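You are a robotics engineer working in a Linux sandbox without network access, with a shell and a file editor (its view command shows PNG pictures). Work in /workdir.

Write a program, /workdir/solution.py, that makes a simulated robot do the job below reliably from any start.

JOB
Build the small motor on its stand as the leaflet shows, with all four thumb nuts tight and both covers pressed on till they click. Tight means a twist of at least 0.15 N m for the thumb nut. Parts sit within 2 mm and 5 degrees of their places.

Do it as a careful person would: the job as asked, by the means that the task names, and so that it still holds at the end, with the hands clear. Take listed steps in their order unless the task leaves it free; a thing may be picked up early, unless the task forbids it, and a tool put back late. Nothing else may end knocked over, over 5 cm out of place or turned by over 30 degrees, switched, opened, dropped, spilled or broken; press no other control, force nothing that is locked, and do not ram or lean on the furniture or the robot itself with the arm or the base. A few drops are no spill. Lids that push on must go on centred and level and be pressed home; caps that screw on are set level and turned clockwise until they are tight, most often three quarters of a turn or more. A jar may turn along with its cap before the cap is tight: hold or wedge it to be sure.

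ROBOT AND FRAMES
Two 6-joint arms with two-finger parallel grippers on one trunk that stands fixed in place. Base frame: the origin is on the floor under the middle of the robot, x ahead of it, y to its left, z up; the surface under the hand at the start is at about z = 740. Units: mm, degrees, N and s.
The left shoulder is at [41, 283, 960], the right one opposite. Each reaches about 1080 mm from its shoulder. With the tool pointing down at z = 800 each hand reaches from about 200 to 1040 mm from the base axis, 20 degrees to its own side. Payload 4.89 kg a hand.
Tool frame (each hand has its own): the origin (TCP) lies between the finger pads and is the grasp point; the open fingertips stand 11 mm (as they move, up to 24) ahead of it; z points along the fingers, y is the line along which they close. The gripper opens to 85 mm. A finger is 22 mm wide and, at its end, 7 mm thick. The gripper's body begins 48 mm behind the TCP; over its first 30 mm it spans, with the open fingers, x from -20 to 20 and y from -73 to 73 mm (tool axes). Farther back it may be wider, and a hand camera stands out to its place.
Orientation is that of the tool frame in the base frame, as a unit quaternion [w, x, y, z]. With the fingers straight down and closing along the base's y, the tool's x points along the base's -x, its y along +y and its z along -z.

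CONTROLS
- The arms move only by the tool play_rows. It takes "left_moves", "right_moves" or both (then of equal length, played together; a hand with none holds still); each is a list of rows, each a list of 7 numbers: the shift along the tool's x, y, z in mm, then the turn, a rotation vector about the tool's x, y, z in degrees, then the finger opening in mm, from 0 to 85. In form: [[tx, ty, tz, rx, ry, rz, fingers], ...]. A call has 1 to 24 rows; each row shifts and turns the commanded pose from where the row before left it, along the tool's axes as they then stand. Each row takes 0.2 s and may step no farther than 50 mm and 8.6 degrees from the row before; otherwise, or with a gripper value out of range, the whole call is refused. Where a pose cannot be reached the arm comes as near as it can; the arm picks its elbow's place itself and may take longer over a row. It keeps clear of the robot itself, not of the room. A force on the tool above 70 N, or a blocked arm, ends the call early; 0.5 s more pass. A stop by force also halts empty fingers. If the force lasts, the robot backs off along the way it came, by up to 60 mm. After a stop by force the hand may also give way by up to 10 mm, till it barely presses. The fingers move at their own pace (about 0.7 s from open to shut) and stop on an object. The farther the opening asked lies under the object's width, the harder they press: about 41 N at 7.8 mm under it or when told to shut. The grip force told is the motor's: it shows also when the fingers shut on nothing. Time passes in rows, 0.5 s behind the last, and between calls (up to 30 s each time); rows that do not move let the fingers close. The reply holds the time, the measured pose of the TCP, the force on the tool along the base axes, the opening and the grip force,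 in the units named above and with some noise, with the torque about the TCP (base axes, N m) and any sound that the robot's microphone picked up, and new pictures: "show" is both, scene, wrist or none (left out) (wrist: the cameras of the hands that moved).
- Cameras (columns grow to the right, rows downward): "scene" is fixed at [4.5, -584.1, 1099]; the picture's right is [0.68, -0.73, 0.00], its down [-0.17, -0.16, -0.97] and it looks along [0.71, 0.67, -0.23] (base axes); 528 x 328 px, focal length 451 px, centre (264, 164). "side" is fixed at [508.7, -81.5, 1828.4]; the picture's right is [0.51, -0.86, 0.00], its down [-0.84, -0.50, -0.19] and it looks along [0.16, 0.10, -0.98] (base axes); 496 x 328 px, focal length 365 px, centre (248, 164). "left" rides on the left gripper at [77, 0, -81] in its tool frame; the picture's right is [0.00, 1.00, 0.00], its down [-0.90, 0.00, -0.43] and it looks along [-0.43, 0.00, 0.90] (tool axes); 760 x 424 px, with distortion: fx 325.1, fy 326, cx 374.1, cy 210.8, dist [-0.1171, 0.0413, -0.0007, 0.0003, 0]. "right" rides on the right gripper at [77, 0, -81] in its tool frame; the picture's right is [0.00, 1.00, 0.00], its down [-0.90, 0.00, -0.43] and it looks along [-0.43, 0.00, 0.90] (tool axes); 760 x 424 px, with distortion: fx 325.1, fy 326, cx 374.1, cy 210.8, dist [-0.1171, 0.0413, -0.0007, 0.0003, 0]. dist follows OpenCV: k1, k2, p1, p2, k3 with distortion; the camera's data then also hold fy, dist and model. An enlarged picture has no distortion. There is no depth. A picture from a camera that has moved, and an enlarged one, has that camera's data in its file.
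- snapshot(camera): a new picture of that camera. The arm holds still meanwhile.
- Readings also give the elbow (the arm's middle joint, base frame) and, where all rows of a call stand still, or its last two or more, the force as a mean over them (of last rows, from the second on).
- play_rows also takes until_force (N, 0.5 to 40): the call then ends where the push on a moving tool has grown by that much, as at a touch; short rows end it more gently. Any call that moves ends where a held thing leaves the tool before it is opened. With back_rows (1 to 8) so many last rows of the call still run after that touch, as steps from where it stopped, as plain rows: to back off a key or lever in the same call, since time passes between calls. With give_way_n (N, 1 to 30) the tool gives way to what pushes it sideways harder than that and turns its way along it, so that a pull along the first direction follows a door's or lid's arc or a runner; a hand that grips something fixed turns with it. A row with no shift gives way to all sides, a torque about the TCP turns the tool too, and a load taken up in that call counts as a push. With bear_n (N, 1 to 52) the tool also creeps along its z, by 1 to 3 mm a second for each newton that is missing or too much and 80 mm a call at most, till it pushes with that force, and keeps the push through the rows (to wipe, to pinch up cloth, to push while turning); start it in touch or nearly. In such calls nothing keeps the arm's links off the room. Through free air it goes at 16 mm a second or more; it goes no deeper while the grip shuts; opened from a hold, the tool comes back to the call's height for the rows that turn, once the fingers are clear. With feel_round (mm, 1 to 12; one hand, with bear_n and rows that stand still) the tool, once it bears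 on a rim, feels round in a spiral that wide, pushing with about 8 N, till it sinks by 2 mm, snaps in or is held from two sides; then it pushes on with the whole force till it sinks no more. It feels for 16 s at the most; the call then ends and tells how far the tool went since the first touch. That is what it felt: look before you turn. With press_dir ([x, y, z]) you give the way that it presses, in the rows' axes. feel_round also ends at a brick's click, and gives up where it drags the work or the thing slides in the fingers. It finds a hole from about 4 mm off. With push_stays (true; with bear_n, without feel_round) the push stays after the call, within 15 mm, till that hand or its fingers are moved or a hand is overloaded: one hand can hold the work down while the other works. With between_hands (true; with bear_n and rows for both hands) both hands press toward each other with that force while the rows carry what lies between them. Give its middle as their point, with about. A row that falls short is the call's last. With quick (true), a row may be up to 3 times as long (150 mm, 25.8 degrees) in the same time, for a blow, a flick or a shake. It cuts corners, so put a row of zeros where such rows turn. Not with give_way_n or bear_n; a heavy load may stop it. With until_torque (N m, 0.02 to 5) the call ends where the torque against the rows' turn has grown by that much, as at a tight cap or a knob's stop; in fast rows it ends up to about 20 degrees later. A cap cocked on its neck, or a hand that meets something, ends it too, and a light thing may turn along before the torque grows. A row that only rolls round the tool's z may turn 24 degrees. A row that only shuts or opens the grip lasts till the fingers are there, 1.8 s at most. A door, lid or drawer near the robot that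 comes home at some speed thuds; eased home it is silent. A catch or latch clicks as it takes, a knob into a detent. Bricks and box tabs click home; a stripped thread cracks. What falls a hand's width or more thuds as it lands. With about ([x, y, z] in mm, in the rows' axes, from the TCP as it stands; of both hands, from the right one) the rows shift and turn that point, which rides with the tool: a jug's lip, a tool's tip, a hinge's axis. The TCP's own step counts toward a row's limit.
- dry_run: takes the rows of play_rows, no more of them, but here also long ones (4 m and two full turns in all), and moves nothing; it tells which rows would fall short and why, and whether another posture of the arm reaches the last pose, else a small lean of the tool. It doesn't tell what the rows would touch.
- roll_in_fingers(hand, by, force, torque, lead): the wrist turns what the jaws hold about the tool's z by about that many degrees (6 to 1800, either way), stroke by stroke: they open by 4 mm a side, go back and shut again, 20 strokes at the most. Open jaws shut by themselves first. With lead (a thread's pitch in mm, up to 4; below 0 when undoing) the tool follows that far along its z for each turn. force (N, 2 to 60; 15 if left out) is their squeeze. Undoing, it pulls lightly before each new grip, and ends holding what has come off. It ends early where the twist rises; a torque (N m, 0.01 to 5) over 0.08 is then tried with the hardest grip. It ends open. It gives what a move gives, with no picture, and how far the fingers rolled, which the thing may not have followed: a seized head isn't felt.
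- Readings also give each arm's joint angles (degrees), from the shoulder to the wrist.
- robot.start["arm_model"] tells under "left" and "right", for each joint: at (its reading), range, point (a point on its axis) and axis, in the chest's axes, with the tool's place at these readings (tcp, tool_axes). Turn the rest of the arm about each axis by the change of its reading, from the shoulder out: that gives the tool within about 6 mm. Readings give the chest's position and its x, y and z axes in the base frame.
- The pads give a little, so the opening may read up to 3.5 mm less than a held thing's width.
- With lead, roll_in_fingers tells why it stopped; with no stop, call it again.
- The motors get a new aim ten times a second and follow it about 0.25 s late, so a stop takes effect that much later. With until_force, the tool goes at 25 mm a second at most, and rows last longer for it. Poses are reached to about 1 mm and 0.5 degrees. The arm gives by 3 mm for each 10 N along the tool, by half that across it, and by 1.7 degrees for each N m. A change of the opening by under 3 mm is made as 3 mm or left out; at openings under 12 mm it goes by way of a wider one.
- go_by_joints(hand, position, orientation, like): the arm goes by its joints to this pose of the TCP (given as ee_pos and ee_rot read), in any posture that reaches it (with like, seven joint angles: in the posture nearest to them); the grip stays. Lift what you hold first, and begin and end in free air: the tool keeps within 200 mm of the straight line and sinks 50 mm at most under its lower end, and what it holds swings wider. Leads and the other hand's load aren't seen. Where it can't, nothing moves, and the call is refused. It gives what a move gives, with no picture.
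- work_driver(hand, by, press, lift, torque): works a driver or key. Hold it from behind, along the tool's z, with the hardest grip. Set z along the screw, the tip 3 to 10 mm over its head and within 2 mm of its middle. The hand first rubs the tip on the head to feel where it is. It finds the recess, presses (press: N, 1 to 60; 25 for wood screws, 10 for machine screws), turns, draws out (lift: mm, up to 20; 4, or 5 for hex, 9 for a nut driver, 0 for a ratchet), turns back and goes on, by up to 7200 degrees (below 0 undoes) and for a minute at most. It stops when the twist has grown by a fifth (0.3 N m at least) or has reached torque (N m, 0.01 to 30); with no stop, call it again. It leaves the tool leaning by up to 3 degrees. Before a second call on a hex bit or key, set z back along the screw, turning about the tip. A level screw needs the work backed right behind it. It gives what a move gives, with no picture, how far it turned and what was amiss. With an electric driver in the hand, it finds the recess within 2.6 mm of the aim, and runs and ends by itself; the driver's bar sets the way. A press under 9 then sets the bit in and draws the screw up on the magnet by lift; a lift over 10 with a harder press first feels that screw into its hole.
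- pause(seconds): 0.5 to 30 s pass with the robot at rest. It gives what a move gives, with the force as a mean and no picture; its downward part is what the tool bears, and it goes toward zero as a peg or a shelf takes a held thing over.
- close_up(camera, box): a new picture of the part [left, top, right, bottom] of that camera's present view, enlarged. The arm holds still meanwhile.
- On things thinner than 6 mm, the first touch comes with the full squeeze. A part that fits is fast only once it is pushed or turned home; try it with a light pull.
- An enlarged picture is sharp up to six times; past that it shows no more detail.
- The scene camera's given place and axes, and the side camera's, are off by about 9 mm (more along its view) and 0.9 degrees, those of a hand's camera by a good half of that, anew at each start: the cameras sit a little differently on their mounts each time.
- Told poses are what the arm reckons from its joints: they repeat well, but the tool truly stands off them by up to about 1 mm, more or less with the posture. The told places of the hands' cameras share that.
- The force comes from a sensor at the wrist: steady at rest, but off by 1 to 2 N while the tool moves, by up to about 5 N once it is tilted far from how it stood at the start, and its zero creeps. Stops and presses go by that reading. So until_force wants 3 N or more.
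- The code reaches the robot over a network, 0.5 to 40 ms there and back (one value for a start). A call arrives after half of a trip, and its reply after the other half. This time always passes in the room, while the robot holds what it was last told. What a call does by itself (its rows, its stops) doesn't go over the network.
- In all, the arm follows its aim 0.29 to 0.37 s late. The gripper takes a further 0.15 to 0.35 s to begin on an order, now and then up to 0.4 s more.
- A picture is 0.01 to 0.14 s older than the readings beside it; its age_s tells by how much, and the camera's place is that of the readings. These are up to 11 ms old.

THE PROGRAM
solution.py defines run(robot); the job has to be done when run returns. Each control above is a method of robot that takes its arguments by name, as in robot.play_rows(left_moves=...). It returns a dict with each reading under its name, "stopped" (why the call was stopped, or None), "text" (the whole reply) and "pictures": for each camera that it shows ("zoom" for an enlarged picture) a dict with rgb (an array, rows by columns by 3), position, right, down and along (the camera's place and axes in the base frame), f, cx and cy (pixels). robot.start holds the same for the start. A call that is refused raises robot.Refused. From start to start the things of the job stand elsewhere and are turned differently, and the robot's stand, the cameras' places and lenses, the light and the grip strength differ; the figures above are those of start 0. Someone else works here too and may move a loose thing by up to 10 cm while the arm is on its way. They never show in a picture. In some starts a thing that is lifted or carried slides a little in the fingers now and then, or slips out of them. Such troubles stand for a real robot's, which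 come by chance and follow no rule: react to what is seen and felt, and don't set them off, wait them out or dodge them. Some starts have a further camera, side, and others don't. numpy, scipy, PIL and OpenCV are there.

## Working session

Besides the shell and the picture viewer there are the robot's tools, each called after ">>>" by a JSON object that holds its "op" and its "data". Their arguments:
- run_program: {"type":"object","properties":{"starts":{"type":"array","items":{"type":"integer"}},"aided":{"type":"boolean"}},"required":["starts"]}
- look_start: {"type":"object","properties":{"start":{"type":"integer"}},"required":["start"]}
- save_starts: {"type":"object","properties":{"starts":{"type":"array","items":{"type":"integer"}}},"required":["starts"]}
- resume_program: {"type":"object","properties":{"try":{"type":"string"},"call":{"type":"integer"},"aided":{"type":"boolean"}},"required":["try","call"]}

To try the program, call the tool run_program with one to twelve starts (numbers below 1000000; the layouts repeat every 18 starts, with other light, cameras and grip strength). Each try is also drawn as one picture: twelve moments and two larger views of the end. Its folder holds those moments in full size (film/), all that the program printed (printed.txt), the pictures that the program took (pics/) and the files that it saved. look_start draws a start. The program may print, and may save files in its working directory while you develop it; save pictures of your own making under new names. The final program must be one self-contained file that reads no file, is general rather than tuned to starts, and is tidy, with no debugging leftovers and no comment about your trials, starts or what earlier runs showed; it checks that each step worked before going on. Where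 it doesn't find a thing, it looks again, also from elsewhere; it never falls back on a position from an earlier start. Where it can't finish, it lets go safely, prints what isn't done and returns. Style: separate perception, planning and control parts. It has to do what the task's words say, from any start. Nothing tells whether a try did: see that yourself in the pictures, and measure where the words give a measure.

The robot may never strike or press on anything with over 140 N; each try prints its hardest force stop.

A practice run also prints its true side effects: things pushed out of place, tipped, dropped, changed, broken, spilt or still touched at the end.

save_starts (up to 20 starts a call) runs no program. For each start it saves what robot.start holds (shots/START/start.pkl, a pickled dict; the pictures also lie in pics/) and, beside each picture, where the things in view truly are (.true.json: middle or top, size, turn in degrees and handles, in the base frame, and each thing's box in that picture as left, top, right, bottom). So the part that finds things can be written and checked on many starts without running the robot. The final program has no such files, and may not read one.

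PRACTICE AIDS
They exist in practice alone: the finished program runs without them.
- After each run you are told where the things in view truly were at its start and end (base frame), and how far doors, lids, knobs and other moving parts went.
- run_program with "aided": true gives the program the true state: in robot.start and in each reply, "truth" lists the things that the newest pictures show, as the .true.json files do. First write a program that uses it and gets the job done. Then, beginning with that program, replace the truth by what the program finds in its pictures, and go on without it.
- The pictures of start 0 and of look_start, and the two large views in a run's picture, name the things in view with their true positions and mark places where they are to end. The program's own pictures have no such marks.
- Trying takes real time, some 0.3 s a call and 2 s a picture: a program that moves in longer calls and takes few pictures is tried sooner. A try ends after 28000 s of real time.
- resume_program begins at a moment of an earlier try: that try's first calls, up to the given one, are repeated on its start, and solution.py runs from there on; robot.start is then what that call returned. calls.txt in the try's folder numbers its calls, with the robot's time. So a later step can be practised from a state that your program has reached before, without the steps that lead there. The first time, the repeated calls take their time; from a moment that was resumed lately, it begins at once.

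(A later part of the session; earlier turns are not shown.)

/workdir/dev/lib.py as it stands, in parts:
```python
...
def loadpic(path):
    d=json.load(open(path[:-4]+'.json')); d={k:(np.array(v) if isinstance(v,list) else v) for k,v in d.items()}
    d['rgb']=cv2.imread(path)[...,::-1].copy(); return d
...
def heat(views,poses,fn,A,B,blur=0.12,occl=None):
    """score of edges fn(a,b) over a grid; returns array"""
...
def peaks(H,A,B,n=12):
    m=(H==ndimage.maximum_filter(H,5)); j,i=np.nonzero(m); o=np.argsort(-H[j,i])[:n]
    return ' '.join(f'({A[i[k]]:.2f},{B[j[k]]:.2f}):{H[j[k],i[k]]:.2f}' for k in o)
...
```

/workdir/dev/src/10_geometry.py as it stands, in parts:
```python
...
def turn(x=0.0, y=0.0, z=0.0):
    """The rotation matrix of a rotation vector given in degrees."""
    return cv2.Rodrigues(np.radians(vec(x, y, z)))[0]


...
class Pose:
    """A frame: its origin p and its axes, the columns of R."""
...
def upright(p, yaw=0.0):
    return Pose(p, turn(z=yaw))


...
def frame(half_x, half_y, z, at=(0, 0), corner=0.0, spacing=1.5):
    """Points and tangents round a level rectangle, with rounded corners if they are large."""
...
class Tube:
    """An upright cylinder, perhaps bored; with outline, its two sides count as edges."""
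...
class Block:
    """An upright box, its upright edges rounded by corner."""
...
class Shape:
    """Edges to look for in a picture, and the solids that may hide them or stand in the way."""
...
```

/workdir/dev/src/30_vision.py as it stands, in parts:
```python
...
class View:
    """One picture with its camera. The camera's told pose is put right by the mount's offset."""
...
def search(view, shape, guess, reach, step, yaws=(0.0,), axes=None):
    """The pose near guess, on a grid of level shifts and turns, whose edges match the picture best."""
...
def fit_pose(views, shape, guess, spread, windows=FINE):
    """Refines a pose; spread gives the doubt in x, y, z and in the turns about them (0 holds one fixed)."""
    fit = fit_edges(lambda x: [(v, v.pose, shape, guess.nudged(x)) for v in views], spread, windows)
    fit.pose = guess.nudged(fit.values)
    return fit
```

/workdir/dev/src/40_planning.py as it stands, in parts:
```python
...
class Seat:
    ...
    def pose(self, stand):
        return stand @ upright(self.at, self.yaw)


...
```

```bash
cd /workdir && cat dev/src/40_planning.py dev/src/50_control.py dev/src/60_job.py; cat dev/dbg0.py; ls dev dev/src runs
```

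```text
# =================================================================================================
# Planning: where the parts go, what the arms reach, and how to hold a part
# =================================================================================================

@dataclass
class Seat:
    """A part's place in the stand's frame."""
    kind: Kind
    at: tuple
    entry: float  # how far above its place the part first meets the motor
    yaw: float = 0.0
    let_go: float = 0.0  # how far above its place the fingers have to leave it

    def pose(self, stand):
        return stand @ upright(self.at, self.yaw)


SEATS = ([Seat(BLOCK, (BOX_X, -14.5, -2.5), 11.3, -90.0), Seat(CAPACITOR, (BOX_X, 11.5, -2.5), 11.3, -90.0),
          Seat(LID, (BOX_X, 0, 0), 24.0, -90.0),
          Seat(BEARING, (0, 0, 0), 7.5, let_go=3.5), Seat(STATOR, (0, 0, 0), 2.5), Seat(ROTOR, (0, 0, -28), 38.0),
          Seat(BEARING, (0, 0, 66), 38.0), Seat(SHIELD, (0, 0, 61), 32.0)]
         + [Seat(SLEEVE, (*at, 72), 24.0) for at in RODS] + [Seat(NUT, (*at, 84), 12.0) for at in RODS]
         + [Seat(WHEEL, (0, 0, 86), 18.0), Seat(COVER, (0, 0, 72), 12.0)])

SIDES = {"left": 1.0, "right": -1.0}
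UPPER_ARM, FOREARM, WRIST_OFFSET, WRIST_LINK, WRIST_TO_TCP = 425.0, 392.0, 134.0, 100.0, 242.0


def arm_posture(side, tool):
    """For a tool pose: the reach to spare, the wrist's roll, and points along the forearm and wrist."""
    sign = SIDES[side]
    shoulder = vec(60, 420 * sign, 960)
    wrist = tool.p - WRIST_TO_TCP * tool.R[:, 2]
    d = wrist - shoulder
    bearing = np.arctan2(d[1], d[0]) + sign * np.arcsin(min(WRIST_OFFSET / np.hypot(d[0], d[1]), 1))
    left = vec(-np.sin(bearing), np.cos(bearing), 0)
    link = unit(np.cross(tool.R[:, 2], left))
    bend = wrist - WRIST_LINK * link
    end = bend + sign * WRIST_OFFSET * left
    span = np.linalg.norm(end - shoulder)
    along = (end - shoulder) / span
    foot = (span ** 2 + UPPER_ARM ** 2 - FOREARM ** 2) / (2 * span)
    elbow = shoulder + foot * along + np.sqrt(max(UPPER_ARM ** 2 - foot ** 2, 0)) * np.cross(along, left)
    roll = np.degrees(np.arctan2(-link @ tool.R[:, 1], -link @ tool.R[:, 0]))
    knots = [elbow, end, bend, wrist, tool.p - 150 * tool.R[:, 2]]
    links = np.vstack([np.linspace(a, b, n) for a, b, n in zip(knots, knots[1:], (12, 5, 4, 4))])
    return UPPER_ARM + FOREARM - span, roll, links


def reaches(side, tool, spare=6.0):
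    margin, roll, _ = arm_posture(side, tool)
    return margin >= spare and abs(roll) <= 166


@functools.lru_cache(None)
def hand_points(opening):
    """Points over the outside of the hand, in the tool frame."""
    points = []
    for k, solid in enumerate(hand_solids(opening)):
        spacing = 5.5 if k < 6 else 10.0
        for z in np.linspace(solid.low, solid.high, int((solid.high - solid.low) / (1.8 * spacing)) + 2):
            if isinstance(solid, Tube):
                points.append(ring(solid.radius, z)[::4, :3])
            else:
                points += [frame(solid.half_x, solid.half_y, z, solid.at, spacing=spacing)[:, :3], solid.hull()]
    return np.unique(np.vstack(points).round(1), axis=0)


def clearance(side, tool, opening, obstacles, enough=25.0):
    """The least distance from the hand and the arm to the obstacles."""
    hand = tool.apply(hand_points(round(opening)))
    links = arm_posture(side, tool)[2]
    least = min(enough, hand[hand[:, 2].argsort()[len(hand) // 4], 2] - TABLE_Z)
    for shape, pose in obstacles:
        least = min(least, shape.distance(pose.local(links)).min() - 55)
        if shape.distance(pose.local(tool.p - 45 * tool.R[:, 2])) < 125 + least:
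            least = min(least, shape.distance(pose.local(hand)).min())
    return least


def way(side, a, b, count):
    """Tool poses from a to b, turning the way round that the wrist's range allows."""
    yaws = [hand_yaw(pose.R) for pose in (a, b)]
    leans = [turn(z=-yaw) @ pose.R for yaw, pose in zip(yaws, (a, b))]
    swing = wrap(yaws[1] - yaws[0])
    roll = arm_posture(side, b)[1] - arm_posture(side, a)[1]
    swing += 360 * round((roll - swing) / 360)
    tip = turn_vector(leans[1] @ leans[0].T)
    count = count(swing, np.linalg.norm(tip)) if callable(count) else count
    return [Pose(a.p + s * (b.p - a.p), turn(z=yaws[0] + s * swing) @ turn(*(s * tip)) @ leans[0])
            for s in np.arange(1, count + 1) / count]


@dataclass
class Grip:
    """A way to hold a part: the part's pose in the tool frame, and its width between the pads."""
    side: str
    lean: float
    held: Pose
    width: float

    @property
    def opening(self):
        return min(self.width + 14, 85.0)

    def tool(self, part_pose):
        return part_pose @ self.held.inverse()


def make_grip(side, kind, yaw, lean, aside=0.0):
    """A grip from above, with the hand turned by yaw against the part and shifted aside along its x."""
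    width = kind.widths[0] if len(kind.widths) == 1 or abs(wrap(yaw, 180)) > 45 else kind.widths[1]
    R, offset = hand_down(yaw, lean), min(6.0, lean / 3) + aside
    height = kind.height - kind.depth + (11 - offset) * np.sin(np.radians(lean))
    tool = Pose(UP * height - R @ vec(offset, 0, fingertip(width)), R)
    return Grip(side, lean, tool.inverse(), width)


CARRY_Z = 900.0  # a carried part's foot, and an empty hand's tips, pass above all that stands on the bench
LEANS = (0.0, 4.0, 8.0, 14.0, 22.0, 30.0, 36.0)


def lifted(part_pose, height=CARRY_Z):
    return part_pose.raised(max(height - part_pose.p[2], 12.0))


def stance_cost(grip, part_pose, obstacles, opening, least=2.0):
    """How awkward it is to hold a part at this pose, coming from above; None if it can't be done."""
    low, high = grip.tool(part_pose), grip.tool(lifted(part_pose))
    if not (reaches(grip.side, low) and reaches(grip.side, high, 3.0)):
        return None
    room = min(clearance(grip.side, low, opening, obstacles),
               clearance(grip.side, high, opening, obstacles) + 10)
    if room < least:
        return None
    return 60 / (room + 1) + abs(hand_yaw(low.R)) / 45 + 30 / (arm_posture(grip.side, low)[0] + 5)


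def best_stance(grip, part_pose, yaws, obstacles, opening):
    """Of the part's pose turned by each of the yaws, the least awkward: (cost, pose), or None."""
    best = None
    for yaw in sorted(yaws, key=lambda y: abs(wrap(y))):
        pose = part_pose.nudged(vec(0, 0, 0, 0, 0, yaw))
        if best is None or abs(hand_yaw(grip.tool(pose).R)) / 45 + 2.3 < best[0]:
            cost = stance_cost(grip, pose, obstacles, opening)
            if cost is not None and (best is None or cost < best[0]):
                best = (cost, pose)
    return best


@dataclass
class Plan:
    grip: Grip
    source: Pose  # of the part; a round one counts as turned so as to suit the grip
    goal: Pose
    cost: float


def plan_carry(part, goal, goal_yaws, at_source, at_goal, sides=SIDES, leans=LEANS):
    """The best way for one hand to take a part to the goal, turned by one of goal_yaws; None if there is none."""
    kind, best = part.kind, None
    source_yaws = (0.0,) if kind.period else np.arange(-165, 166, 15) - part.pose.yaw
    for lean, side in itertools.product(leans, sides):
        if best is not None and lean / 3 + 4.6 > best.cost:
            break
        for yaw, aside in itertools.product((0, 90, 180, 270) if kind.period else (0,), (0.0, -4.0, 4.0)):
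            if aside and kind not in (BLOCK, CAPACITOR):
                continue
            grip = make_grip(side, kind, yaw, lean, aside)
            end = best_stance(grip, goal, goal_yaws, at_goal, min(grip.width + 8, 85))
            start = end and best_stance(grip, part.pose, source_yaws, at_source, grip.opening)
            if start:
                cost = start[0] + end[0] + lean / 3 + abs(aside) / 2
                path = way(side, grip.tool(lifted(start[1])), grip.tool(lifted(end[1])), 8)
                if (best is None or cost < best.cost) and all(reaches(side, pose, 1.0) for pose in path):
                    best = Plan(grip, start[1], end[1], cost)
    return best

# =================================================================================================
# Control: one arm with its gripper and camera
# =================================================================================================

class Trouble(Exception):
    """A step went wrong in a way that the caller may put right."""


class Dropped(Trouble):
    """The held part has left the fingers."""


class Arm:
    def __init__(self, robot, side):
        self.robot, self.side = robot, side
        self.lens = robot.start["pictures"][side]
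        self.mount = Pose()  # the camera's true pose against its told one
        self.bias = np.zeros(3)  # the TCP as the camera's data tell it, against the arm's reading
        self.stand = None  # the stand as this arm sees it
        self.holding = False
        self.chance = np.random.default_rng(0)
        self.take(robot.start)
        self.opening = min(self.width, 85.0)
        self.view(self.lens)

    def take(self, reply):
        w, x, y, z = reply[f"{self.side}_ee_rot"]
        self.reading = Pose(reply[f"{self.side}_ee_pos"], Rotation.from_quat([x, y, z, w]).as_matrix())
        self.force = vec(*reply[f"{self.side}_ft_force"])
        self.torque = vec(*reply[f"{self.side}_wrist_torque"])
        self.width = reply[f"{self.side}_width"]
        self.reply = reply
        return reply

    @property
    def tool(self):
        return self.reading.shifted(self.bias)

    def play(self, rows, **options):
        """Plays rows of shift and turn; returns why they were stopped, or None."""
        for first in range(0, len(rows), 24):
            moves = [[float(v) for v in (*row, self.opening)] for row in rows[first:first + 24]]
            stopped = self.take(self.robot.play_rows(**{f"{self.side}_moves": moves}, **options))["stopped"]
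            if stopped:
                return stopped
        return None

    def wait(self, rows=2, **options):
        return self.play([np.zeros(6)] * rows, **options)

    def move(self, target, step=40.0, swing=7.5, **options):
        """Moves the tool straight to the target, by at most step mm and swing degrees a row."""
        here, rows = self.tool, []
        distance = np.linalg.norm(target.p - here.p)
        count = lambda yaw, tip: int(max(distance / step, (abs(yaw) + tip) / swing)) + 1
        for pose in way(self.side, here, target, count):
            rows.append(np.concatenate([here.local(pose.p), turn_vector(here.R.T @ pose.R)]))
            here = pose
        return self.play(rows, **options)

    def shift(self, shift, step=40.0, **options):
        """Shifts the commanded pose along the base axes, whatever the tool bears against."""
        count = int(np.linalg.norm(shift) / step) + 1
        return self.play([np.concatenate([self.tool.R.T @ shift / count, np.zeros(3)])] * count, **options)

    def settle(self, target, within=0.3, tries=10):
        """The joints move in small steps, so the tool is nudged until it happens to stand close enough."""
        for k in range(tries):
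            miss = target.p - self.tool.p
            twist = turn_vector(self.tool.R.T @ target.R)
            if np.hypot(*miss[:2]) < within and abs(miss[2]) < 0.9 and np.linalg.norm(twist) < 0.35:
                return
            gain, dither = (1.0, 0.0) if k == 0 else (0.55, 0.06)
            self.play([np.concatenate([gain * self.tool.R.T @ miss, gain * twist + dither * self.chance.normal(size=3)])])

    def set_opening(self, opening):
        self.opening = float(np.clip(opening, 0, 85))
        self.wait(1)

    def view(self, picture):
        view = View(picture, self.mount)
        view.tool = view.told @ CAMERA_MOUNT.inverse()
        view.screens = [(Shape([], hand_solids(self.width)[:8]), view.tool)]
        self.bias = view.tool.p - self.reading.p
        return view

    def snapshot(self):
        return self.view(self.robot.snapshot(camera=self.side)["pictures"][self.side])

    def close_up(self, box):
        return self.view(self.robot.close_up(camera=self.side, box=[int(v) for v in box])["pictures"]["zoom"])

    def look_at(self, points, margin=6.0):
        """An enlarged picture that shows these points and so many mm around them."""
        view = View(self.lens)
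        view.pose = self.tool @ CAMERA_MOUNT @ self.mount
        pixels, size = view.project(points), vec(*view.rgb.shape[1::-1])
        low, high = pixels.min(0), pixels.max(0)
        share = np.clip(((high - low + 2 * margin * view.scale(np.mean(points, 0))) / size).max(), 1 / 5.5, 0.95)
        corner = np.clip((low + high - share * size) / 2, 0, size - share * size)
        return self.close_up([*corner, *(corner + share * size)])

# =================================================================================================
# The job
# =================================================================================================

def hull(kind, pose):
    return pose.apply(np.vstack([solid.hull() for solid in kind.shape.solids]))


class Bench:
    """What is known of the things on the bench."""

    def __init__(self):
        self.stand = self.leaflet = self.post = None
        self.loose = []
        self.fitted = []  # the seats that have their parts

    def motor(self, stand):
        return [(STAND, stand)] + [(seat.kind.shape, seat.pose(stand)) for seat in self.fitted]

    def fixtures(self, stand=None):
        things = self.motor(stand or self.stand)
        if self.leaflet:
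            things += [(LEAFLET_SHEET, self.leaflet @ LEAFLET_FRONT), (LEAFLET_FLOOR, self.leaflet)]
        return things + ([(POST.shape, self.post)] if self.post else [])

    def obstacles(self, without=None):
        return self.fixtures() + [(part.kind.shape, part.pose) for part in self.loose if part is not without]

    def missing(self):
        return [kind for kind in KINDS if kind.count > sum(p.kind is kind for p in self.loose + self.fitted)]

    def update(self, view):
        """Takes in what a wide picture shows."""
        view.screens = view.screens + self.fixtures()
        for seen in detect(view):
            known = [p for p in self.loose if np.linalg.norm((p.pose.p - seen.pose.p)[:2]) < 6 + p.kind.radius / 2]
            if known and known[0].kind is seen.kind:
                known[0].pose, known[0].score = seen.pose, seen.score
            elif not known or seen.score > known[0].score:
                self.loose = [p for p in self.loose if p not in known] + [seen]


class Builder:
    def __init__(self, robot):
        self.robot = robot
        self.arms = {side: Arm(robot, side) for side in SIDES}
        self.bench = Bench()

    # ---- getting about

    def rise(self, arm, height=CARRY_Z + 26):
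        if arm.tool.p[2] < height - 3:
            arm.shift(UP * (height - arm.tool.p[2]), 25)

    def park(self, arm):
        home = Pose((430, 520 * SIDES[arm.side], 1000), hand_down())
        if np.linalg.norm(arm.tool.p - home.p) > 30:
            self.rise(arm)
            arm.move(home)

    def travel(self, arm, target):
        """Takes the empty hand to a pose at a safe height, with the other one out of the way."""
        for other in self.arms.values():
            if other is not arm:
                self.park(other)
        self.rise(arm)
        arm.move(target)

    def look_from(self, arm, spot, height, yaw=0.0):
        """Brings the hand as near to this place as it reaches, the camera first."""
        shoulder = vec(60, 420 * SIDES[arm.side], height)
        for back, lean in itertools.product(range(0, 500, 20), (0.0, 8.0)):
            p = vec(*spot[:2], height)
            tool = Pose(p + back * unit(shoulder - p), hand_down(yaw, lean))
            if reaches(arm.side, tool, 10):
                self.travel(arm, tool)
                arm.wait(1)
                return

    # ---- getting to know the bench

    def calibrate(self, arm):
        """Finds how the camera truly sits on the hand, from its own pads and from the stand."""
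        pads, views, guess = [], [], self.bench.stand
        for opening, yaw, height in ((85, -40, 945), (12, 40, 945), (85, 0, 1010)):
            arm.opening = 85.0
            self.look_from(arm, guess.p + (10, 0, 0), height, yaw)
            view = arm.look_at(guess.apply(Block(48, 48, -5, ROD_TOP).hull()), 8)
            views.append(view)
            if not pads:
                pads.append(None)
        pads = []
        self.look_from(arm, guess.p + (-120, 330 * SIDES[arm.side], 0), 1010)
        for opening in (12.0, 85.0):
            arm.set_opening(opening)
            arm.wait(2)
            view = arm.close_up((190, 205, 570, 417))
            view.screens = []
            pads.append((view, pad_shape(arm.width)))
        view, shape = pads[1]
        found = [search(view, shape, view.tool.shifted(view.pose.R[:, 2] * depth), 10, 0.8, axes=view.pose.R.T[:2])
                 for depth in np.arange(-12, 12.1, 1.5)]
        best = max(found, key=lambda f: f[1])[0]
        mount = arm.mount @ Pose(view.pose.R.T @ (view.tool.p - best.p))
        fit = fit_edges(lambda x: [(v, v.told @ mount.nudged(x), s, v.tool) for v, s in pads],
                        (2, 2, 2, 0.6, 0.6, 0.6), FINE)
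        mount = mount.nudged(fit.values)
        print("pads", arm.side, mount.p, turn_vector(mount.R), fit.support)
        views[0].pose = views[0].told @ mount
        stand = search(views[0], STAND, guess, 16, 2, (-4, -2, 0, 2, 4))[0]
        fit = fit_edges(lambda x: [(v, v.told @ mount.nudged(x), s, v.tool) for v, s in pads]
                        + [(v, v.told @ mount.nudged(x), STAND, stand.nudged(x[6:])) for v in views],
                        (1, 1, 1, 0.5, 0.5, 0.5, 3, 3, 2, 0, 0, 2), (3.0, 2.0) + FINE)
        arm.mount, arm.stand = mount.nudged(fit.values), stand.nudged(fit.values[6:])
        print("joint", arm.side, arm.mount.p, turn_vector(arm.mount.R), fit.support, arm.stand.p, arm.stand.yaw)
        return fit.support

    def survey(self):
        bench = self.bench
        for side, dx, dy in (("right", -130, -270), ("right", 70, -270), ("left", -130, 0), ("left", 90, 0),
                             ("left", -130, 290), ("left", 70, 290)):
            arm = self.arms[side]
            arm.opening = 85.0
            self.look_from(arm, bench.stand.p + (dx, dy, 0), 1060)
            bench.update(arm.close_up((140, 0, 620, 268)))

    def start(self):
        bench, left = self.bench, self.arms["left"]
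        self.look_from(left, (680, 100), 1060)
        view = left.snapshot()
        score, bench.stand = find_stand(view)
        print("stand", score, bench.stand.p, bench.stand.yaw)
        for side in ("right", "left"):
            self.calibrate(self.arms[side])
        bench.stand = left.stand
        self.look_from(left, bench.stand.p + (40, -60, 0), 1040)
        view = left.snapshot()
        score, bench.leaflet = find_leaflet(view, bench.stand)
        print("leaflet", score, bench.stand.local(bench.leaflet.p), bench.leaflet.yaw)
        view.screens += bench.fixtures()
        for post in detect(view, [POST]):
            bench.post = post.pose
            print("post", post.score, bench.stand.local(post.pose.p))
        self.survey()
        for part in bench.loose:
            print(part.kind.name, part.pose.p, round(part.pose.yaw), round(part.score, 2))
        print("missing", [kind.name for kind in bench.missing()])


def run(robot):
    Builder(robot).start()
np.set_printoptions(precision=2,suppress=True,linewidth=170)
dev:
base.py
build.py
cal0.py
cal1.py
cal2.py
cal_left.pkl
dbg0.py
dims.py
dims2.py
fingers.pkl
lib.py
mont.py
src
stands.py
t_col.py
t_ik.py
truth.py

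dev/src:
10_geometry.py
20_models.py
30_vision.py
35_detect.py
40_planning.py
50_control.py
60_job.py

runs:
002_start0
003_start0
004_start0
005_start0
006_start0
007_start10
007_start3
```

>>> {"op": "run_program", "data": {"starts": [0]}}

```text
start 0: the program ran to its end; ended at 94 s after 63 calls; force stops 0; side effects: none; picture: runs/008_start0/film.png
truly, at the start (base frame, mm): ball bearing middle [567.0, -41.0, 745.0], turned 26.0 degrees; finned stator middle [737.0, 394.0, 772.0], turned -17.0 degrees; motor rotor middle [570.0, 223.0, 806.0], turned -127.0 degrees; ball bearing middle [582.0, 116.0, 745.0], turned -163.0 degrees; rear end shield middle [839.0, -100.0, 751.0], turned -90.0 degrees; spacer sleeve middle [808.0, -314.0, 746.0], turned 121.0 degrees; spacer sleeve middle [862.0, 113.0, 746.0], turned -128.0 degrees; spacer sleeve middle [885.0, 56.0, 746.0], turned 59.0 degrees; spacer sleeve middle [533.0, 57.0, 746.0], turned 161.0 degrees; encoder wheel middle [682.0, -260.0, 747.0], turned -139.0 degrees; run capacitor middle [727.0, 309.0, 753.0], turned -89.0 degrees; terminal block middle [700.0, 269.0, 752.0], turned -19.0 degrees; thumb nut middle [644.0, -133.0, 745.0], turned 153.0 degrees; thumb nut middle [644.0, -86.0, 745.0], turned 78.0 degrees; thumb nut middle [630.0, -176.0, 745.0], turned -109.0 degrees; thumb nut middle [731.0, -155.0, 745.0], turned -176.0 degrees
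truly, at the end (base frame, mm): ball bearing middle [567.0, -41.0, 745.0], turned 26.0 degrees; finned stator middle [737.0, 394.0, 772.0], turned -17.0 degrees; motor rotor middle [570.0, 223.0, 806.0], turned -127.0 degrees; ball bearing middle [582.0, 116.0, 745.0], turned -163.0 degrees; rear end shield middle [839.0, -100.0, 751.0], turned -90.0 degrees; spacer sleeve middle [808.0, -314.0, 746.0], turned 121.0 degrees; spacer sleeve middle [862.0, 113.0, 746.0], turned -128.0 degrees; spacer sleeve middle [885.0, 56.0, 746.0], turned 59.0 degrees; spacer sleeve middle [533.0, 57.0, 746.0], turned 161.0 degrees; encoder wheel middle [682.0, -260.0, 747.0], turned -139.0 degrees; run capacitor middle [727.0, 309.0, 753.0], turned -89.0 degrees; terminal block middle [700.0, 269.0, 752.0], turned -19.0 degrees; thumb nut middle [644.0, -133.0, 745.0], turned 153.0 degrees; thumb nut middle [644.0, -86.0, 745.0], turned 78.0 degrees; thumb nut middle [630.0, -176.0, 745.0], turned -109.0 degrees; thumb nut middle [731.0, -155.0, 745.0], turned -176.0 degrees
stand 0.9753401360544217 [754.  104.  784.4] 0.0
pads right [-1.16 -0.49 -0.2 ] [ 0.24 -0.01  0.13] 0.9837133550488599
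joint right [-1.18 -0.52 -0.11] [0.2  0.   0.12] 0.8268862504787438 [751.    99.57 785.71] -0.020112871133666145
pads left [-2.36 -1.46 -3.16] [ 0.26 -0.22 -0.23] 0.9935064935064936
joint left [-2.21 -1.35 -3.19] [ 0.32 -0.28 -0.21] 0.8580845288871656 [750.39 100.53 783.63] -0.0013457164660436848
leaflet 0.9913043478260869 [206.8  -97.2  -43.63] -4.0013457164660435
rotor [ 496. -338.  740.] 0 0.86
rotor [ 496. -318.  740.] 0 0.86
encoder cover [ 560. -232.  740.] 0 0.89
terminal box lid [ 484. -362.  740.] 90 0.88
bearing [567. -40. 740.] 0 0.99
bearing [583. 116. 740.] 0 0.91
encoder wheel [ 683. -260.  740.] 0 0.99
thumb nut [ 644. -133.  740.] 0 0.99
thumb nut [ 630.  -174.5  740. ] 0 0.98
thumb nut [ 731.  -153.5  740. ] 0 0.99
thumb nut [646. -85. 740.] 0 1.0
spacer sleeve [531.  59. 740.] 0 0.77
spacer sleeve [ 808. -314.  740.] 0 0.83
rear end shield [ 838.  -100.5  740. ] 0 0.98
spacer sleeve [881.5  65.5 740. ] 0 0.7
spacer sleeve [862. 116. 740.] 0 0.85
rotor [570. 224. 740.] 0 0.97
rotor [492. -75. 740.] 0 0.88
terminal box lid [636. 356. 740.] 150 1.0
terminal box lid [790. 296. 740.] 90 1.0
terminal box lid [ 488. -102.  740.] 90 0.87
capacitor [728.  310.5 740. ] 90 0.94
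terminal block [700.67 268.67 740.  ] 160 0.96
rotor [812. 244. 740.] 0 0.88
rotor [838. -40. 740.] 0 0.84
rotor [803. -42. 740.] 0 0.89
terminal box lid [816. 272. 740.] 0 0.98
stator [738. 394. 740.] 0 0.9
rotor [617.2 365.2 740. ] 0 0.89
rotor [496. 215. 740.] 0 0.86
rotor [496. 234. 740.] 0 0.85
terminal box lid [489. 190. 740.] 90 0.89
rotor [798. 318. 740.] 0 0.88
terminal box lid [816. 305. 740.] 0 0.99
missing []
```

```bash
cd /workdir && ls runs/008_start0 runs/008_start0/pics && cat runs/008_start0/calls.txt | head -70 && cat dev/lib.py dev/mont.py dev/truth.py && python3 - <<'E'
import json
d=json.load(open('shots/0/pics/000_side.true.json'))
print(json.dumps(d)[:3000])
E
```

```text
runs/008_start0:
calls.txt
film
film.png
pics
printed.txt
solution.py

runs/008_start0/pics:
000_left.json
000_left.png
000_right.json
000_right.png
000_scene.json
000_scene.png
000_side.json
000_side.png
004_left.json
004_left.png
010_zoom.json
010_zoom.png
013_zoom.json
013_zoom.png
017_zoom.json
017_zoom.png
023_zoom.json
023_zoom.png
026_zoom.json
026_zoom.png
031_zoom.json
031_zoom.png
035_zoom.json
035_zoom.png
038_zoom.json
038_zoom.png
044_zoom.json
044_zoom.png
048_zoom.json
048_zoom.png
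052_left.json
052_left.png
057_zoom.json
057_zoom.png
061_zoom.json
061_zoom.png
066_zoom.json
066_zoom.png
070_zoom.json
070_zoom.png
073_zoom.json
073_zoom.png
077_zoom.json
077_zoom.png
1 2.2 s play_rows
2 4.1 s play_rows
3 4.9 s play_rows
4 4.9 s snapshot
5 9.1 s play_rows
6 13.8 s play_rows
7 14.6 s play_rows
8 14.6 s close_up
9 17.4 s play_rows
10 18.2 s play_rows
11 18.2 s close_up
12 20.3 s play_rows
13 21.1 s play_rows
14 21.1 s close_up
15 23.5 s play_rows
16 24.3 s play_rows
17 26.1 s play_rows
18 27.1 s play_rows
19 27.1 s close_up
20 29.0 s play_rows
21 30.0 s play_rows
22 30.0 s close_up
23 33.4 s play_rows
24 37.0 s play_rows
25 37.8 s play_rows
26 37.8 s close_up
27 40.6 s play_rows
28 41.4 s play_rows
29 41.4 s close_up
30 43.2 s play_rows
31 44.1 s play_rows
32 44.1 s close_up
33 47.3 s play_rows
34 49.0 s play_rows
35 50.8 s play_rows
36 51.8 s play_rows
37 51.8 s close_up
38 53.6 s play_rows
39 54.7 s play_rows
40 54.7 s close_up
41 59.3 s play_rows
42 61.0 s play_rows
43 61.0 s snapshot
44 66.0 s play_rows
45 68.8 s play_rows
46 69.6 s play_rows
47 69.6 s close_up
48 72.1 s play_rows
49 72.9 s play_rows
50 72.9 s close_up
51 76.9 s play_rows
52 80.7 s play_rows
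53 82.4 s play_rows
54 82.4 s close_up
55 85.0 s play_rows
56 85.8 s play_rows
57 85.8 s close_up
58 89.8 s play_rows
59 90.6 s play_rows
60 90.6 s close_up
61 92.8 s play_rows
62 93.7 s play_rows
63 93.7 s close_up
import glob,pickle,sys,os,json
sys.path.insert(0,'/workdir/dev')
from mont import mont
for f in sorted(glob.glob('/workdir/dev/src/*.py')): exec(compile(open(f).read(),f,'exec'))
np.set_printoptions(precision=2,suppress=True,linewidth=170)
def loadpic(path):
    d=json.load(open(path[:-4]+'.json')); d={k:(np.array(v) if isinstance(v,list) else v) for k,v in d.items()}
    d['rgb']=cv2.imread(path)[...,::-1].copy(); return d
def draw(view,items,crop=None,zoom=1,gain=1):
    im=np.clip(view.rgb[...,::-1]*float(gain),0,255).astype('u1')
    im=cv2.resize(im,None,fx=zoom,fy=zoom,interpolation=cv2.INTER_CUBIC); allp=[]
    for shape,pose in items:
        P,N=edges_in_view(view,shape,pose); px=(view.project(pose.apply(P))+.5)*zoom-.5; allp.append(px)
        for u in px: cv2.circle(im,(int(u[0]*16),int(u[1]*16)),12,(255,0,255),-1,cv2.LINE_AA,4)
    if crop and len(np.vstack(allp)):
        a=np.vstack(allp); lo=np.maximum(a.min(0)-crop,0).astype(int); hi=(a.max(0)+crop).astype(int); im=im[lo[1]:hi[1],lo[0]:hi[0]]
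    return im
def heat(views,poses,fn,A,B,blur=0.12,occl=None):
    """score of edges fn(a,b) over a grid; returns array"""
    H=np.zeros((len(B),len(A)))
    for v,pose in zip(views,poses):
        sg=max(blur*v.scale(pose.p),1.0); im=v.tones(sg)
        for j,b in enumerate(B):
            S=np.stack([fn(a,b) for a in A])
            px=v.project(pose.apply(S[...,:3])); t=unit(v.project(pose.apply(S[...,:3]+.1*S[...,3:]))-px); n=t[...,::-1]*(1,-1)
            g=np.linalg.norm(read_pixels(im,px+n*sg*.7)-read_pixels(im,px-n*sg*.7),axis=-1)*v.shows(px)
            H[j]+=(g/(g+.4)).sum(1)/np.maximum(v.shows(px).sum(1),1)
    return H/len(views)
def peaks(H,A,B,n=12):
    m=(H==ndimage.maximum_filter(H,5)); j,i=np.nonzero(m); o=np.argsort(-H[j,i])[:n]
    return ' '.join(f'({A[i[k]]:.2f},{B[j[k]]:.2f}):{H[j[k],i[k]]:.2f}' for k in o)
_a=np.radians(np.arange(0,360,4.))
def circ(r,z): return np.column_stack([r*np.cos(_a),r*np.sin(_a),z+0*_a,-np.sin(_a),np.cos(_a),0*_a])
def sq(h,z,c=10,hy=None):
    t=np.linspace(-1,1,24); o=[]; hy=hy or h
    for s in(-1,1):
        o.append(np.column_stack([t*(h-c),0*t+s*hy,0*t+z,0*t+1,0*t,0*t])); o.append(np.column_stack([0*t+s*h,t*(hy-c),0*t+z,0*t,0*t+1,0*t]))
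    return np.vstack(o)
PAL=np.array([(60,110,60),(0,0,0),(200,200,200),(0,200,255),(0,0,255),(255,60,0),(0,255,0),(120,60,120)],'u1')
def hand_screen(v,w): return (Shape([],hand_solids(w)[:8]),v.told@CAMERA_MOUNT.inverse())
import sys,cv2,numpy as np,glob
def mont(files,out,cols=2,rot=False,scale=1.0,label=True):
    ims=[]
    for f in files:
        i=cv2.imread(f) if isinstance(f,str) else f
        if rot: i=i[::-1,::-1].copy()
        if scale!=1: i=cv2.resize(i,None,fx=scale,fy=scale,interpolation=cv2.INTER_AREA if scale<1 else cv2.INTER_CUBIC)
        if label and isinstance(f,str): cv2.putText(i,f.split('/')[-1][:-4],(3,14),0,0.5,(0,255,255),1)
        ims.append(i)
    h=max(i.shape[0] for i in ims); w=max(i.shape[1] for i in ims)
    M=np.zeros((h*((len(ims)+cols-1)//cols),w*cols,3),np.uint8)
    for k,i in enumerate(ims): M[k//cols*h:k//cols*h+i.shape[0],k%cols*w:k%cols*w+i.shape[1]]=i
    cv2.imwrite(out,M)
if __name__=='__main__':
    import argparse
    a=argparse.ArgumentParser(); a.add_argument('run'); a.add_argument('ids',nargs='+'); a.add_argument('-c',type=int,default=2); a.add_argument('-r',action='store_true'); a.add_argument('-s',type=float,default=1); a.add_argument('-o',default='m')
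    a=a.parse_args()
    d=glob.glob(f'/workdir/runs/{a.run}*')[0]
    fs=[]
    for i in a.ids:
        if '-' in i:
            lo,hi=map(int,i.split('-'))
        else: lo=hi=int(i)
        for k in range(lo,hi+1): fs+=sorted(glob.glob(f'{d}/pics/{k:03d}_*.png'))
    mont(fs,f'/workdir/v/{a.o}.png',a.c,a.r,a.s)
import json,glob,sys,pickle
def things(s):
    out={}
    for f in glob.glob(f'/workdir/shots/{s}/pics/*.true.json'):
        for t in json.load(open(f))['things']:
            out[(t['name'],tuple(t['centre']))]=t
    return [out[k] for k in sorted(out)]
if __name__=='__main__':
    for s in range(18):
        print('---',s)
        print('; '.join(f"{t['name'].split()[-1]} {[int(x) for x in t['centre'][:2]]}{int(t['yaw']) if t['name'].split()[-1] in('stator','shield','capacitor','block') else ''}" for t in things(s)))
    for t in things(1): print(t)
    d=pickle.load(open('/workdir/shots/0/start.pkl','rb'))
    for k,v in d.items():
        if k!='pictures': print(k,v)
    for k,v in d['pictures'].items(): print(k,{a:b for a,b in v.items() if a!='rgb'})
{"time_s": 0.0, "things": [{"name": "ball bearing", "centre": [567.0, -41.0, 745.0], "size": [31.0, 31.0, 10.0], "yaw": 26.0, "tilt": 0, "foot_top_z": [740.0, 750.0], "box": [239, 206, 250, 217]}, {"name": "finned stator", "centre": [737.0, 394.0, 772.0], "size": [83.0, 83.0, 64.0], "yaw": -17.0, "tilt": 0, "foot_top_z": [740.0, 804.0], "box": [135, 74, 167, 107]}, {"name": "motor rotor", "centre": [570.0, 223.0, 806.0], "size": [40.0, 40.0, 132.0], "yaw": -127.0, "tilt": 0, "foot_top_z": [740.0, 872.0], "box": [158, 154, 174, 170]}, {"name": "ball bearing", "centre": [582.0, 116.0, 745.0], "size": [31.0, 31.0, 10.0], "yaw": -163.0, "tilt": 0, "foot_top_z": [740.0, 750.0], "box": [197, 175, 208, 185]}, {"name":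 "rear end shield", "centre": [839.0, -100.0, 751.0], "size": [88.0, 88.0, 23.0], "yaw": -90.0, "tilt": 0, "foot_top_z": [740.0, 763.0], "box": [288, 126, 325, 163]}, {"name": "spacer sleeve", "centre": [808.0, -314.0, 746.0], "size": [12.0, 12.0, 12.0], "yaw": 121.0, "tilt": 0, "foot_top_z": [740.0, 752.0]}, {"name": "spacer sleeve", "centre": [862.0, 113.0, 746.0], "size": [12.0, 12.0, 12.0], "yaw": -128.0, "tilt": 0, "foot_top_z": [740.0, 752.0]}, {"name": "spacer sleeve", "centre": [885.0, 56.0, 746.0], "size": [12.0, 12.0, 12.0], "yaw": 59.0, "tilt": 0, "foot_top_z": [740.0, 752.0]}, {"name": "spacer sleeve", "centre": [533.0, 57.0, 746.0], "size": [12.0, 12.0, 12.0], "yaw": 161.0, "tilt": 0, "foot_top_z": [740.0, 752.0]}, {"name": "encoder wheel", "centre": [682.0, -260.0, 747.0], "size": [33.0, 33.0, 14.0], "yaw": -139.0, "tilt": 0, "foot_top_z": [740.0, 754.0], "box": [322, 210, 334, 221]}, {"name": "run capacitor", "centre": [727.0, 309.0, 753.0], "size": [26.0, 18.0, 26.0], "yaw": -89.0, "tilt": 0, "foot_top_z": [740.0, 766.0], "box": [168, 103, 180, 114]}, {"name": "terminal block", "centre": [700.0, 269.0, 752.0], "size": [20.0, 18.0, 25.0], "yaw": -19.0, "tilt": 0, "foot_top_z": [740.0, 765.0], "box": [176, 117, 185, 127]}, {"name": "thumb nut", "centre": [644.0, -133.0, 745.0], "size": [21.0, 21.0, 10.0], "yaw": 153.0, "tilt": 0, "foot_top_z": [740.0, 750.0], "box": [281, 201, 288, 208]}, {"name": "thumb nut", "centre": [644.0, -86.0, 745.0], "size": [21.0, 21.0, 10.0], "yaw": 78.0, "tilt": 0, "foot_top_z": [740.0, 750.0], "box": [267, 193, 275, 200]}, {"name": "thumb nut", "centre": [630.0, -176.0, 745.0], "size": [21.0, 21.0, 10.0], "yaw": -109.0, "tilt": 0, "foot_top_z": [740.0, 750.0], "box": [291, 213, 299, 220]}, {"name": "thumb nut", "centre": [731.0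, -155.0, 745.0], "size": [21.0, 21.0, 10.0], "yaw": -176.0, "tilt": 0, "foot_top_z": [740.0, 750.0], "box": [301, 179, 309, 187]}]}
```

View /workdir/start0/pics/000_side.png

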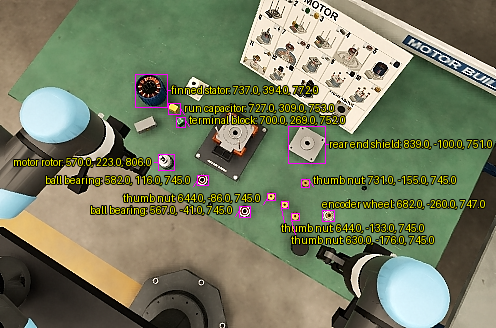

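```bash
cd /workdir && python3 dev/mont.py 008 52-77 -r -c 3 -s 0.7 && cat runs/008_start0/pics/057_zoom.json && python3 -c "
import cv2;print(cv2.imread('runs/008_start0/pics/057_zoom.png').shape)"
```

```text
{"position": [542.6, -168.1, 1139.4], "right": [0.003, 1.0, -0.0014], "down": [0.9037, -0.0022, 0.4283], "along": [0.4283, -0.0027, -0.9036], "f": 474.4, "cx": 370.6, "cy": 332.6, "age_s": 0.026}(422, 760, 3)
```

View /workdir/v/m.png

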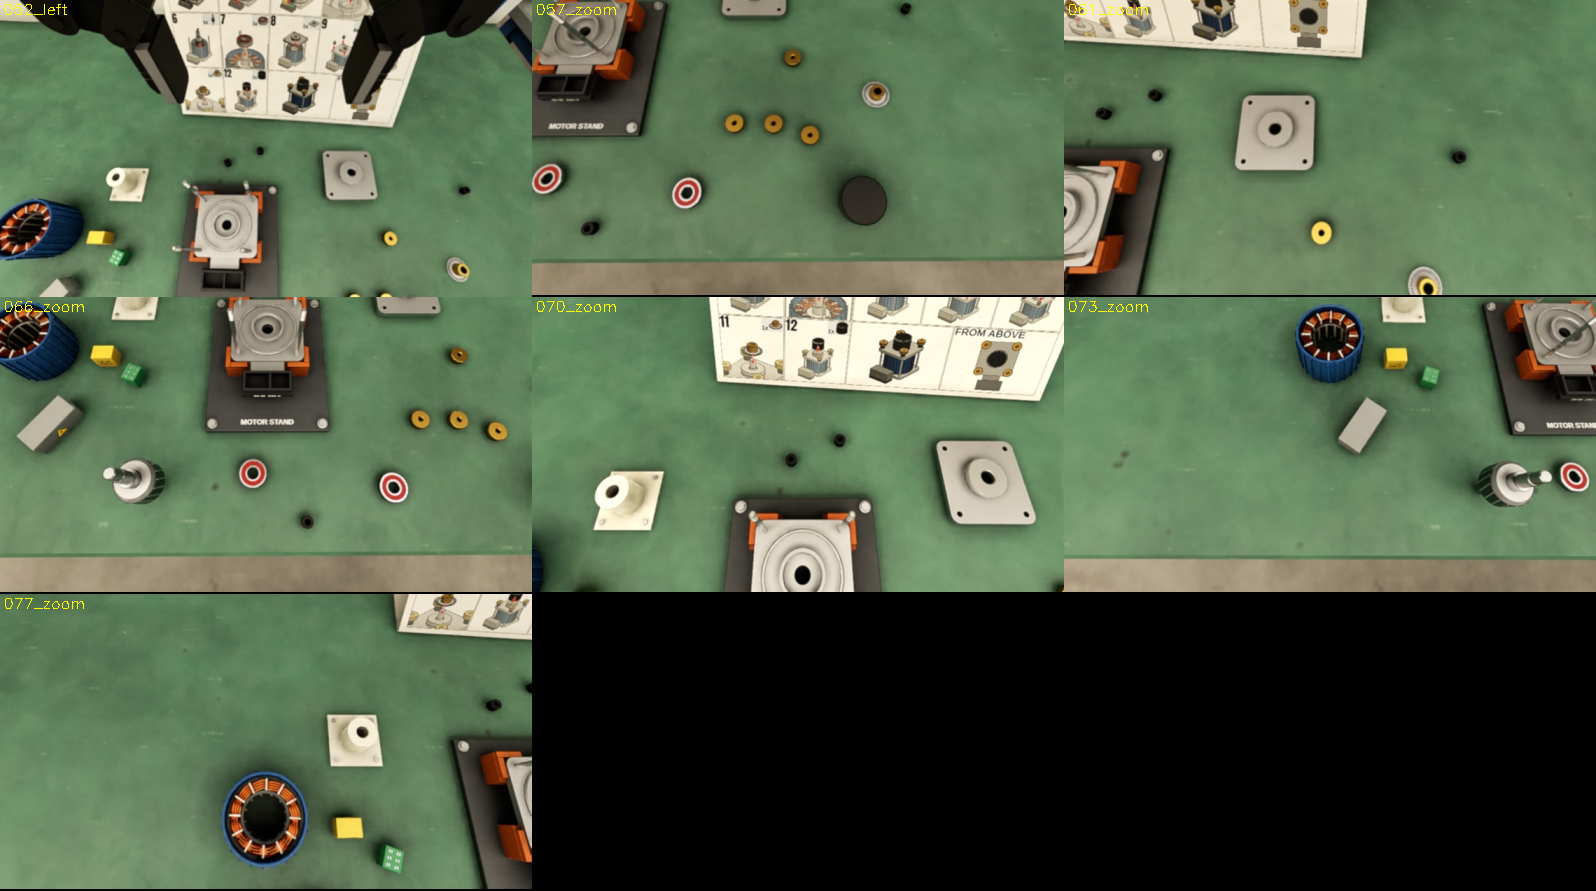

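```bash
cd /workdir && cat > dev/t_post.py <<'E'
from lib import *
R='/workdir/runs/008_start0/pics/'
ML=Pose((-2.21,-1.35,-3.19),turn(.32,-.28,-.21))
vs=[View(loadpic(R+f),ML) for f in('070_zoom.png','077_zoom.png','066_zoom.png','052_left.png')]
# triangulate
c=upright((840,295,740))
best=[]
for h in range(30,70,2):
  for x in range(825,856,2):
    for y in range(280,311,2):
      pass
sh=Shape([frame(28,28,4)],[Block(28,28,0,4)])
for hw in (26,27,28,29,30):
  for z in (3,5,7):
    sh=Shape([frame(hw,hw,z)],[Block(hw,hw,0,z),Tube(15,0,45)])
    p,s=search(vs[1],sh,c,20,2,(-6,-3,0,3,6)); f=fit_pose(vs[:2],sh,p,(3,3,0,0,0,3),(3,2,1.5,1))
    print(hw,z,f.pose.p,f.pose.yaw,f.support)
    best.append((f.support,hw,z,f.pose))
p=max(best,key=lambda b:b[0])[3]
A=np.arange(3,20,.25);B=np.arange(20,70,.5)
H=heat(vs[:2],[p,p],circ,A,B,blur=.5); print(peaks(H,A,B))
E
cd dev && python3 t_post.py
```

```text
26 3 [824.44 294.6  740.  ] 0.1015215191833665 0.4816326530612245
26 5 [823.88 286.85 740.  ] -0.2028439292688693 0.40408163265306124
26 7 [823.34 287.61 740.  ] -0.1463644542878312 0.428
27 3 [823.39 286.94 740.  ] -0.13364884425766957 0.5763358778625954
27 5 [822.86 287.99 740.  ] -0.05087574935204636 0.48314606741573035
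27 7 [822.32 288.63 740.  ] -0.056050721132456995 0.47388059701492535
28 3 [817.97 292.53 740.  ] 0.21332867390022434 0.6847826086956522
28 5 [821.9  292.97 740.  ] -0.07047225694249996 0.5434782608695652
28 7 [821.37 289.68 740.  ] -0.13944232827432207 0.51985559566787
29 3 [818.97 291.48 740.  ] 0.08836019823050034 0.46830985915492956
29 5 [820.88 289.99 740.  ] -0.03943102158021918 0.4631578947368421
29 7 [820.21 290.75 740.  ] -0.01760404313317436 0.40559440559440557
30 3 [820.15 290.28 740.  ] 0.06910800780801588 0.9933554817275747
30 5 [819.81 290.99 740.  ] 0.030103739688577984 0.8013245033112583
30 7 [819.46 291.5  740.  ] -0.03964313721877315 0.8118811881188119
(6.00,43.00):0.94 (16.00,43.50):0.74 (10.75,54.50):0.49 (9.75,56.50):0.49 (19.75,36.00):0.47 (19.75,39.50):0.47 (6.00,61.00):0.46 (6.25,24.50):0.46 (11.00,26.50):0.45 (11.00,30.00):0.45 (8.50,29.00):0.45 (8.50,21.00):0.43
```

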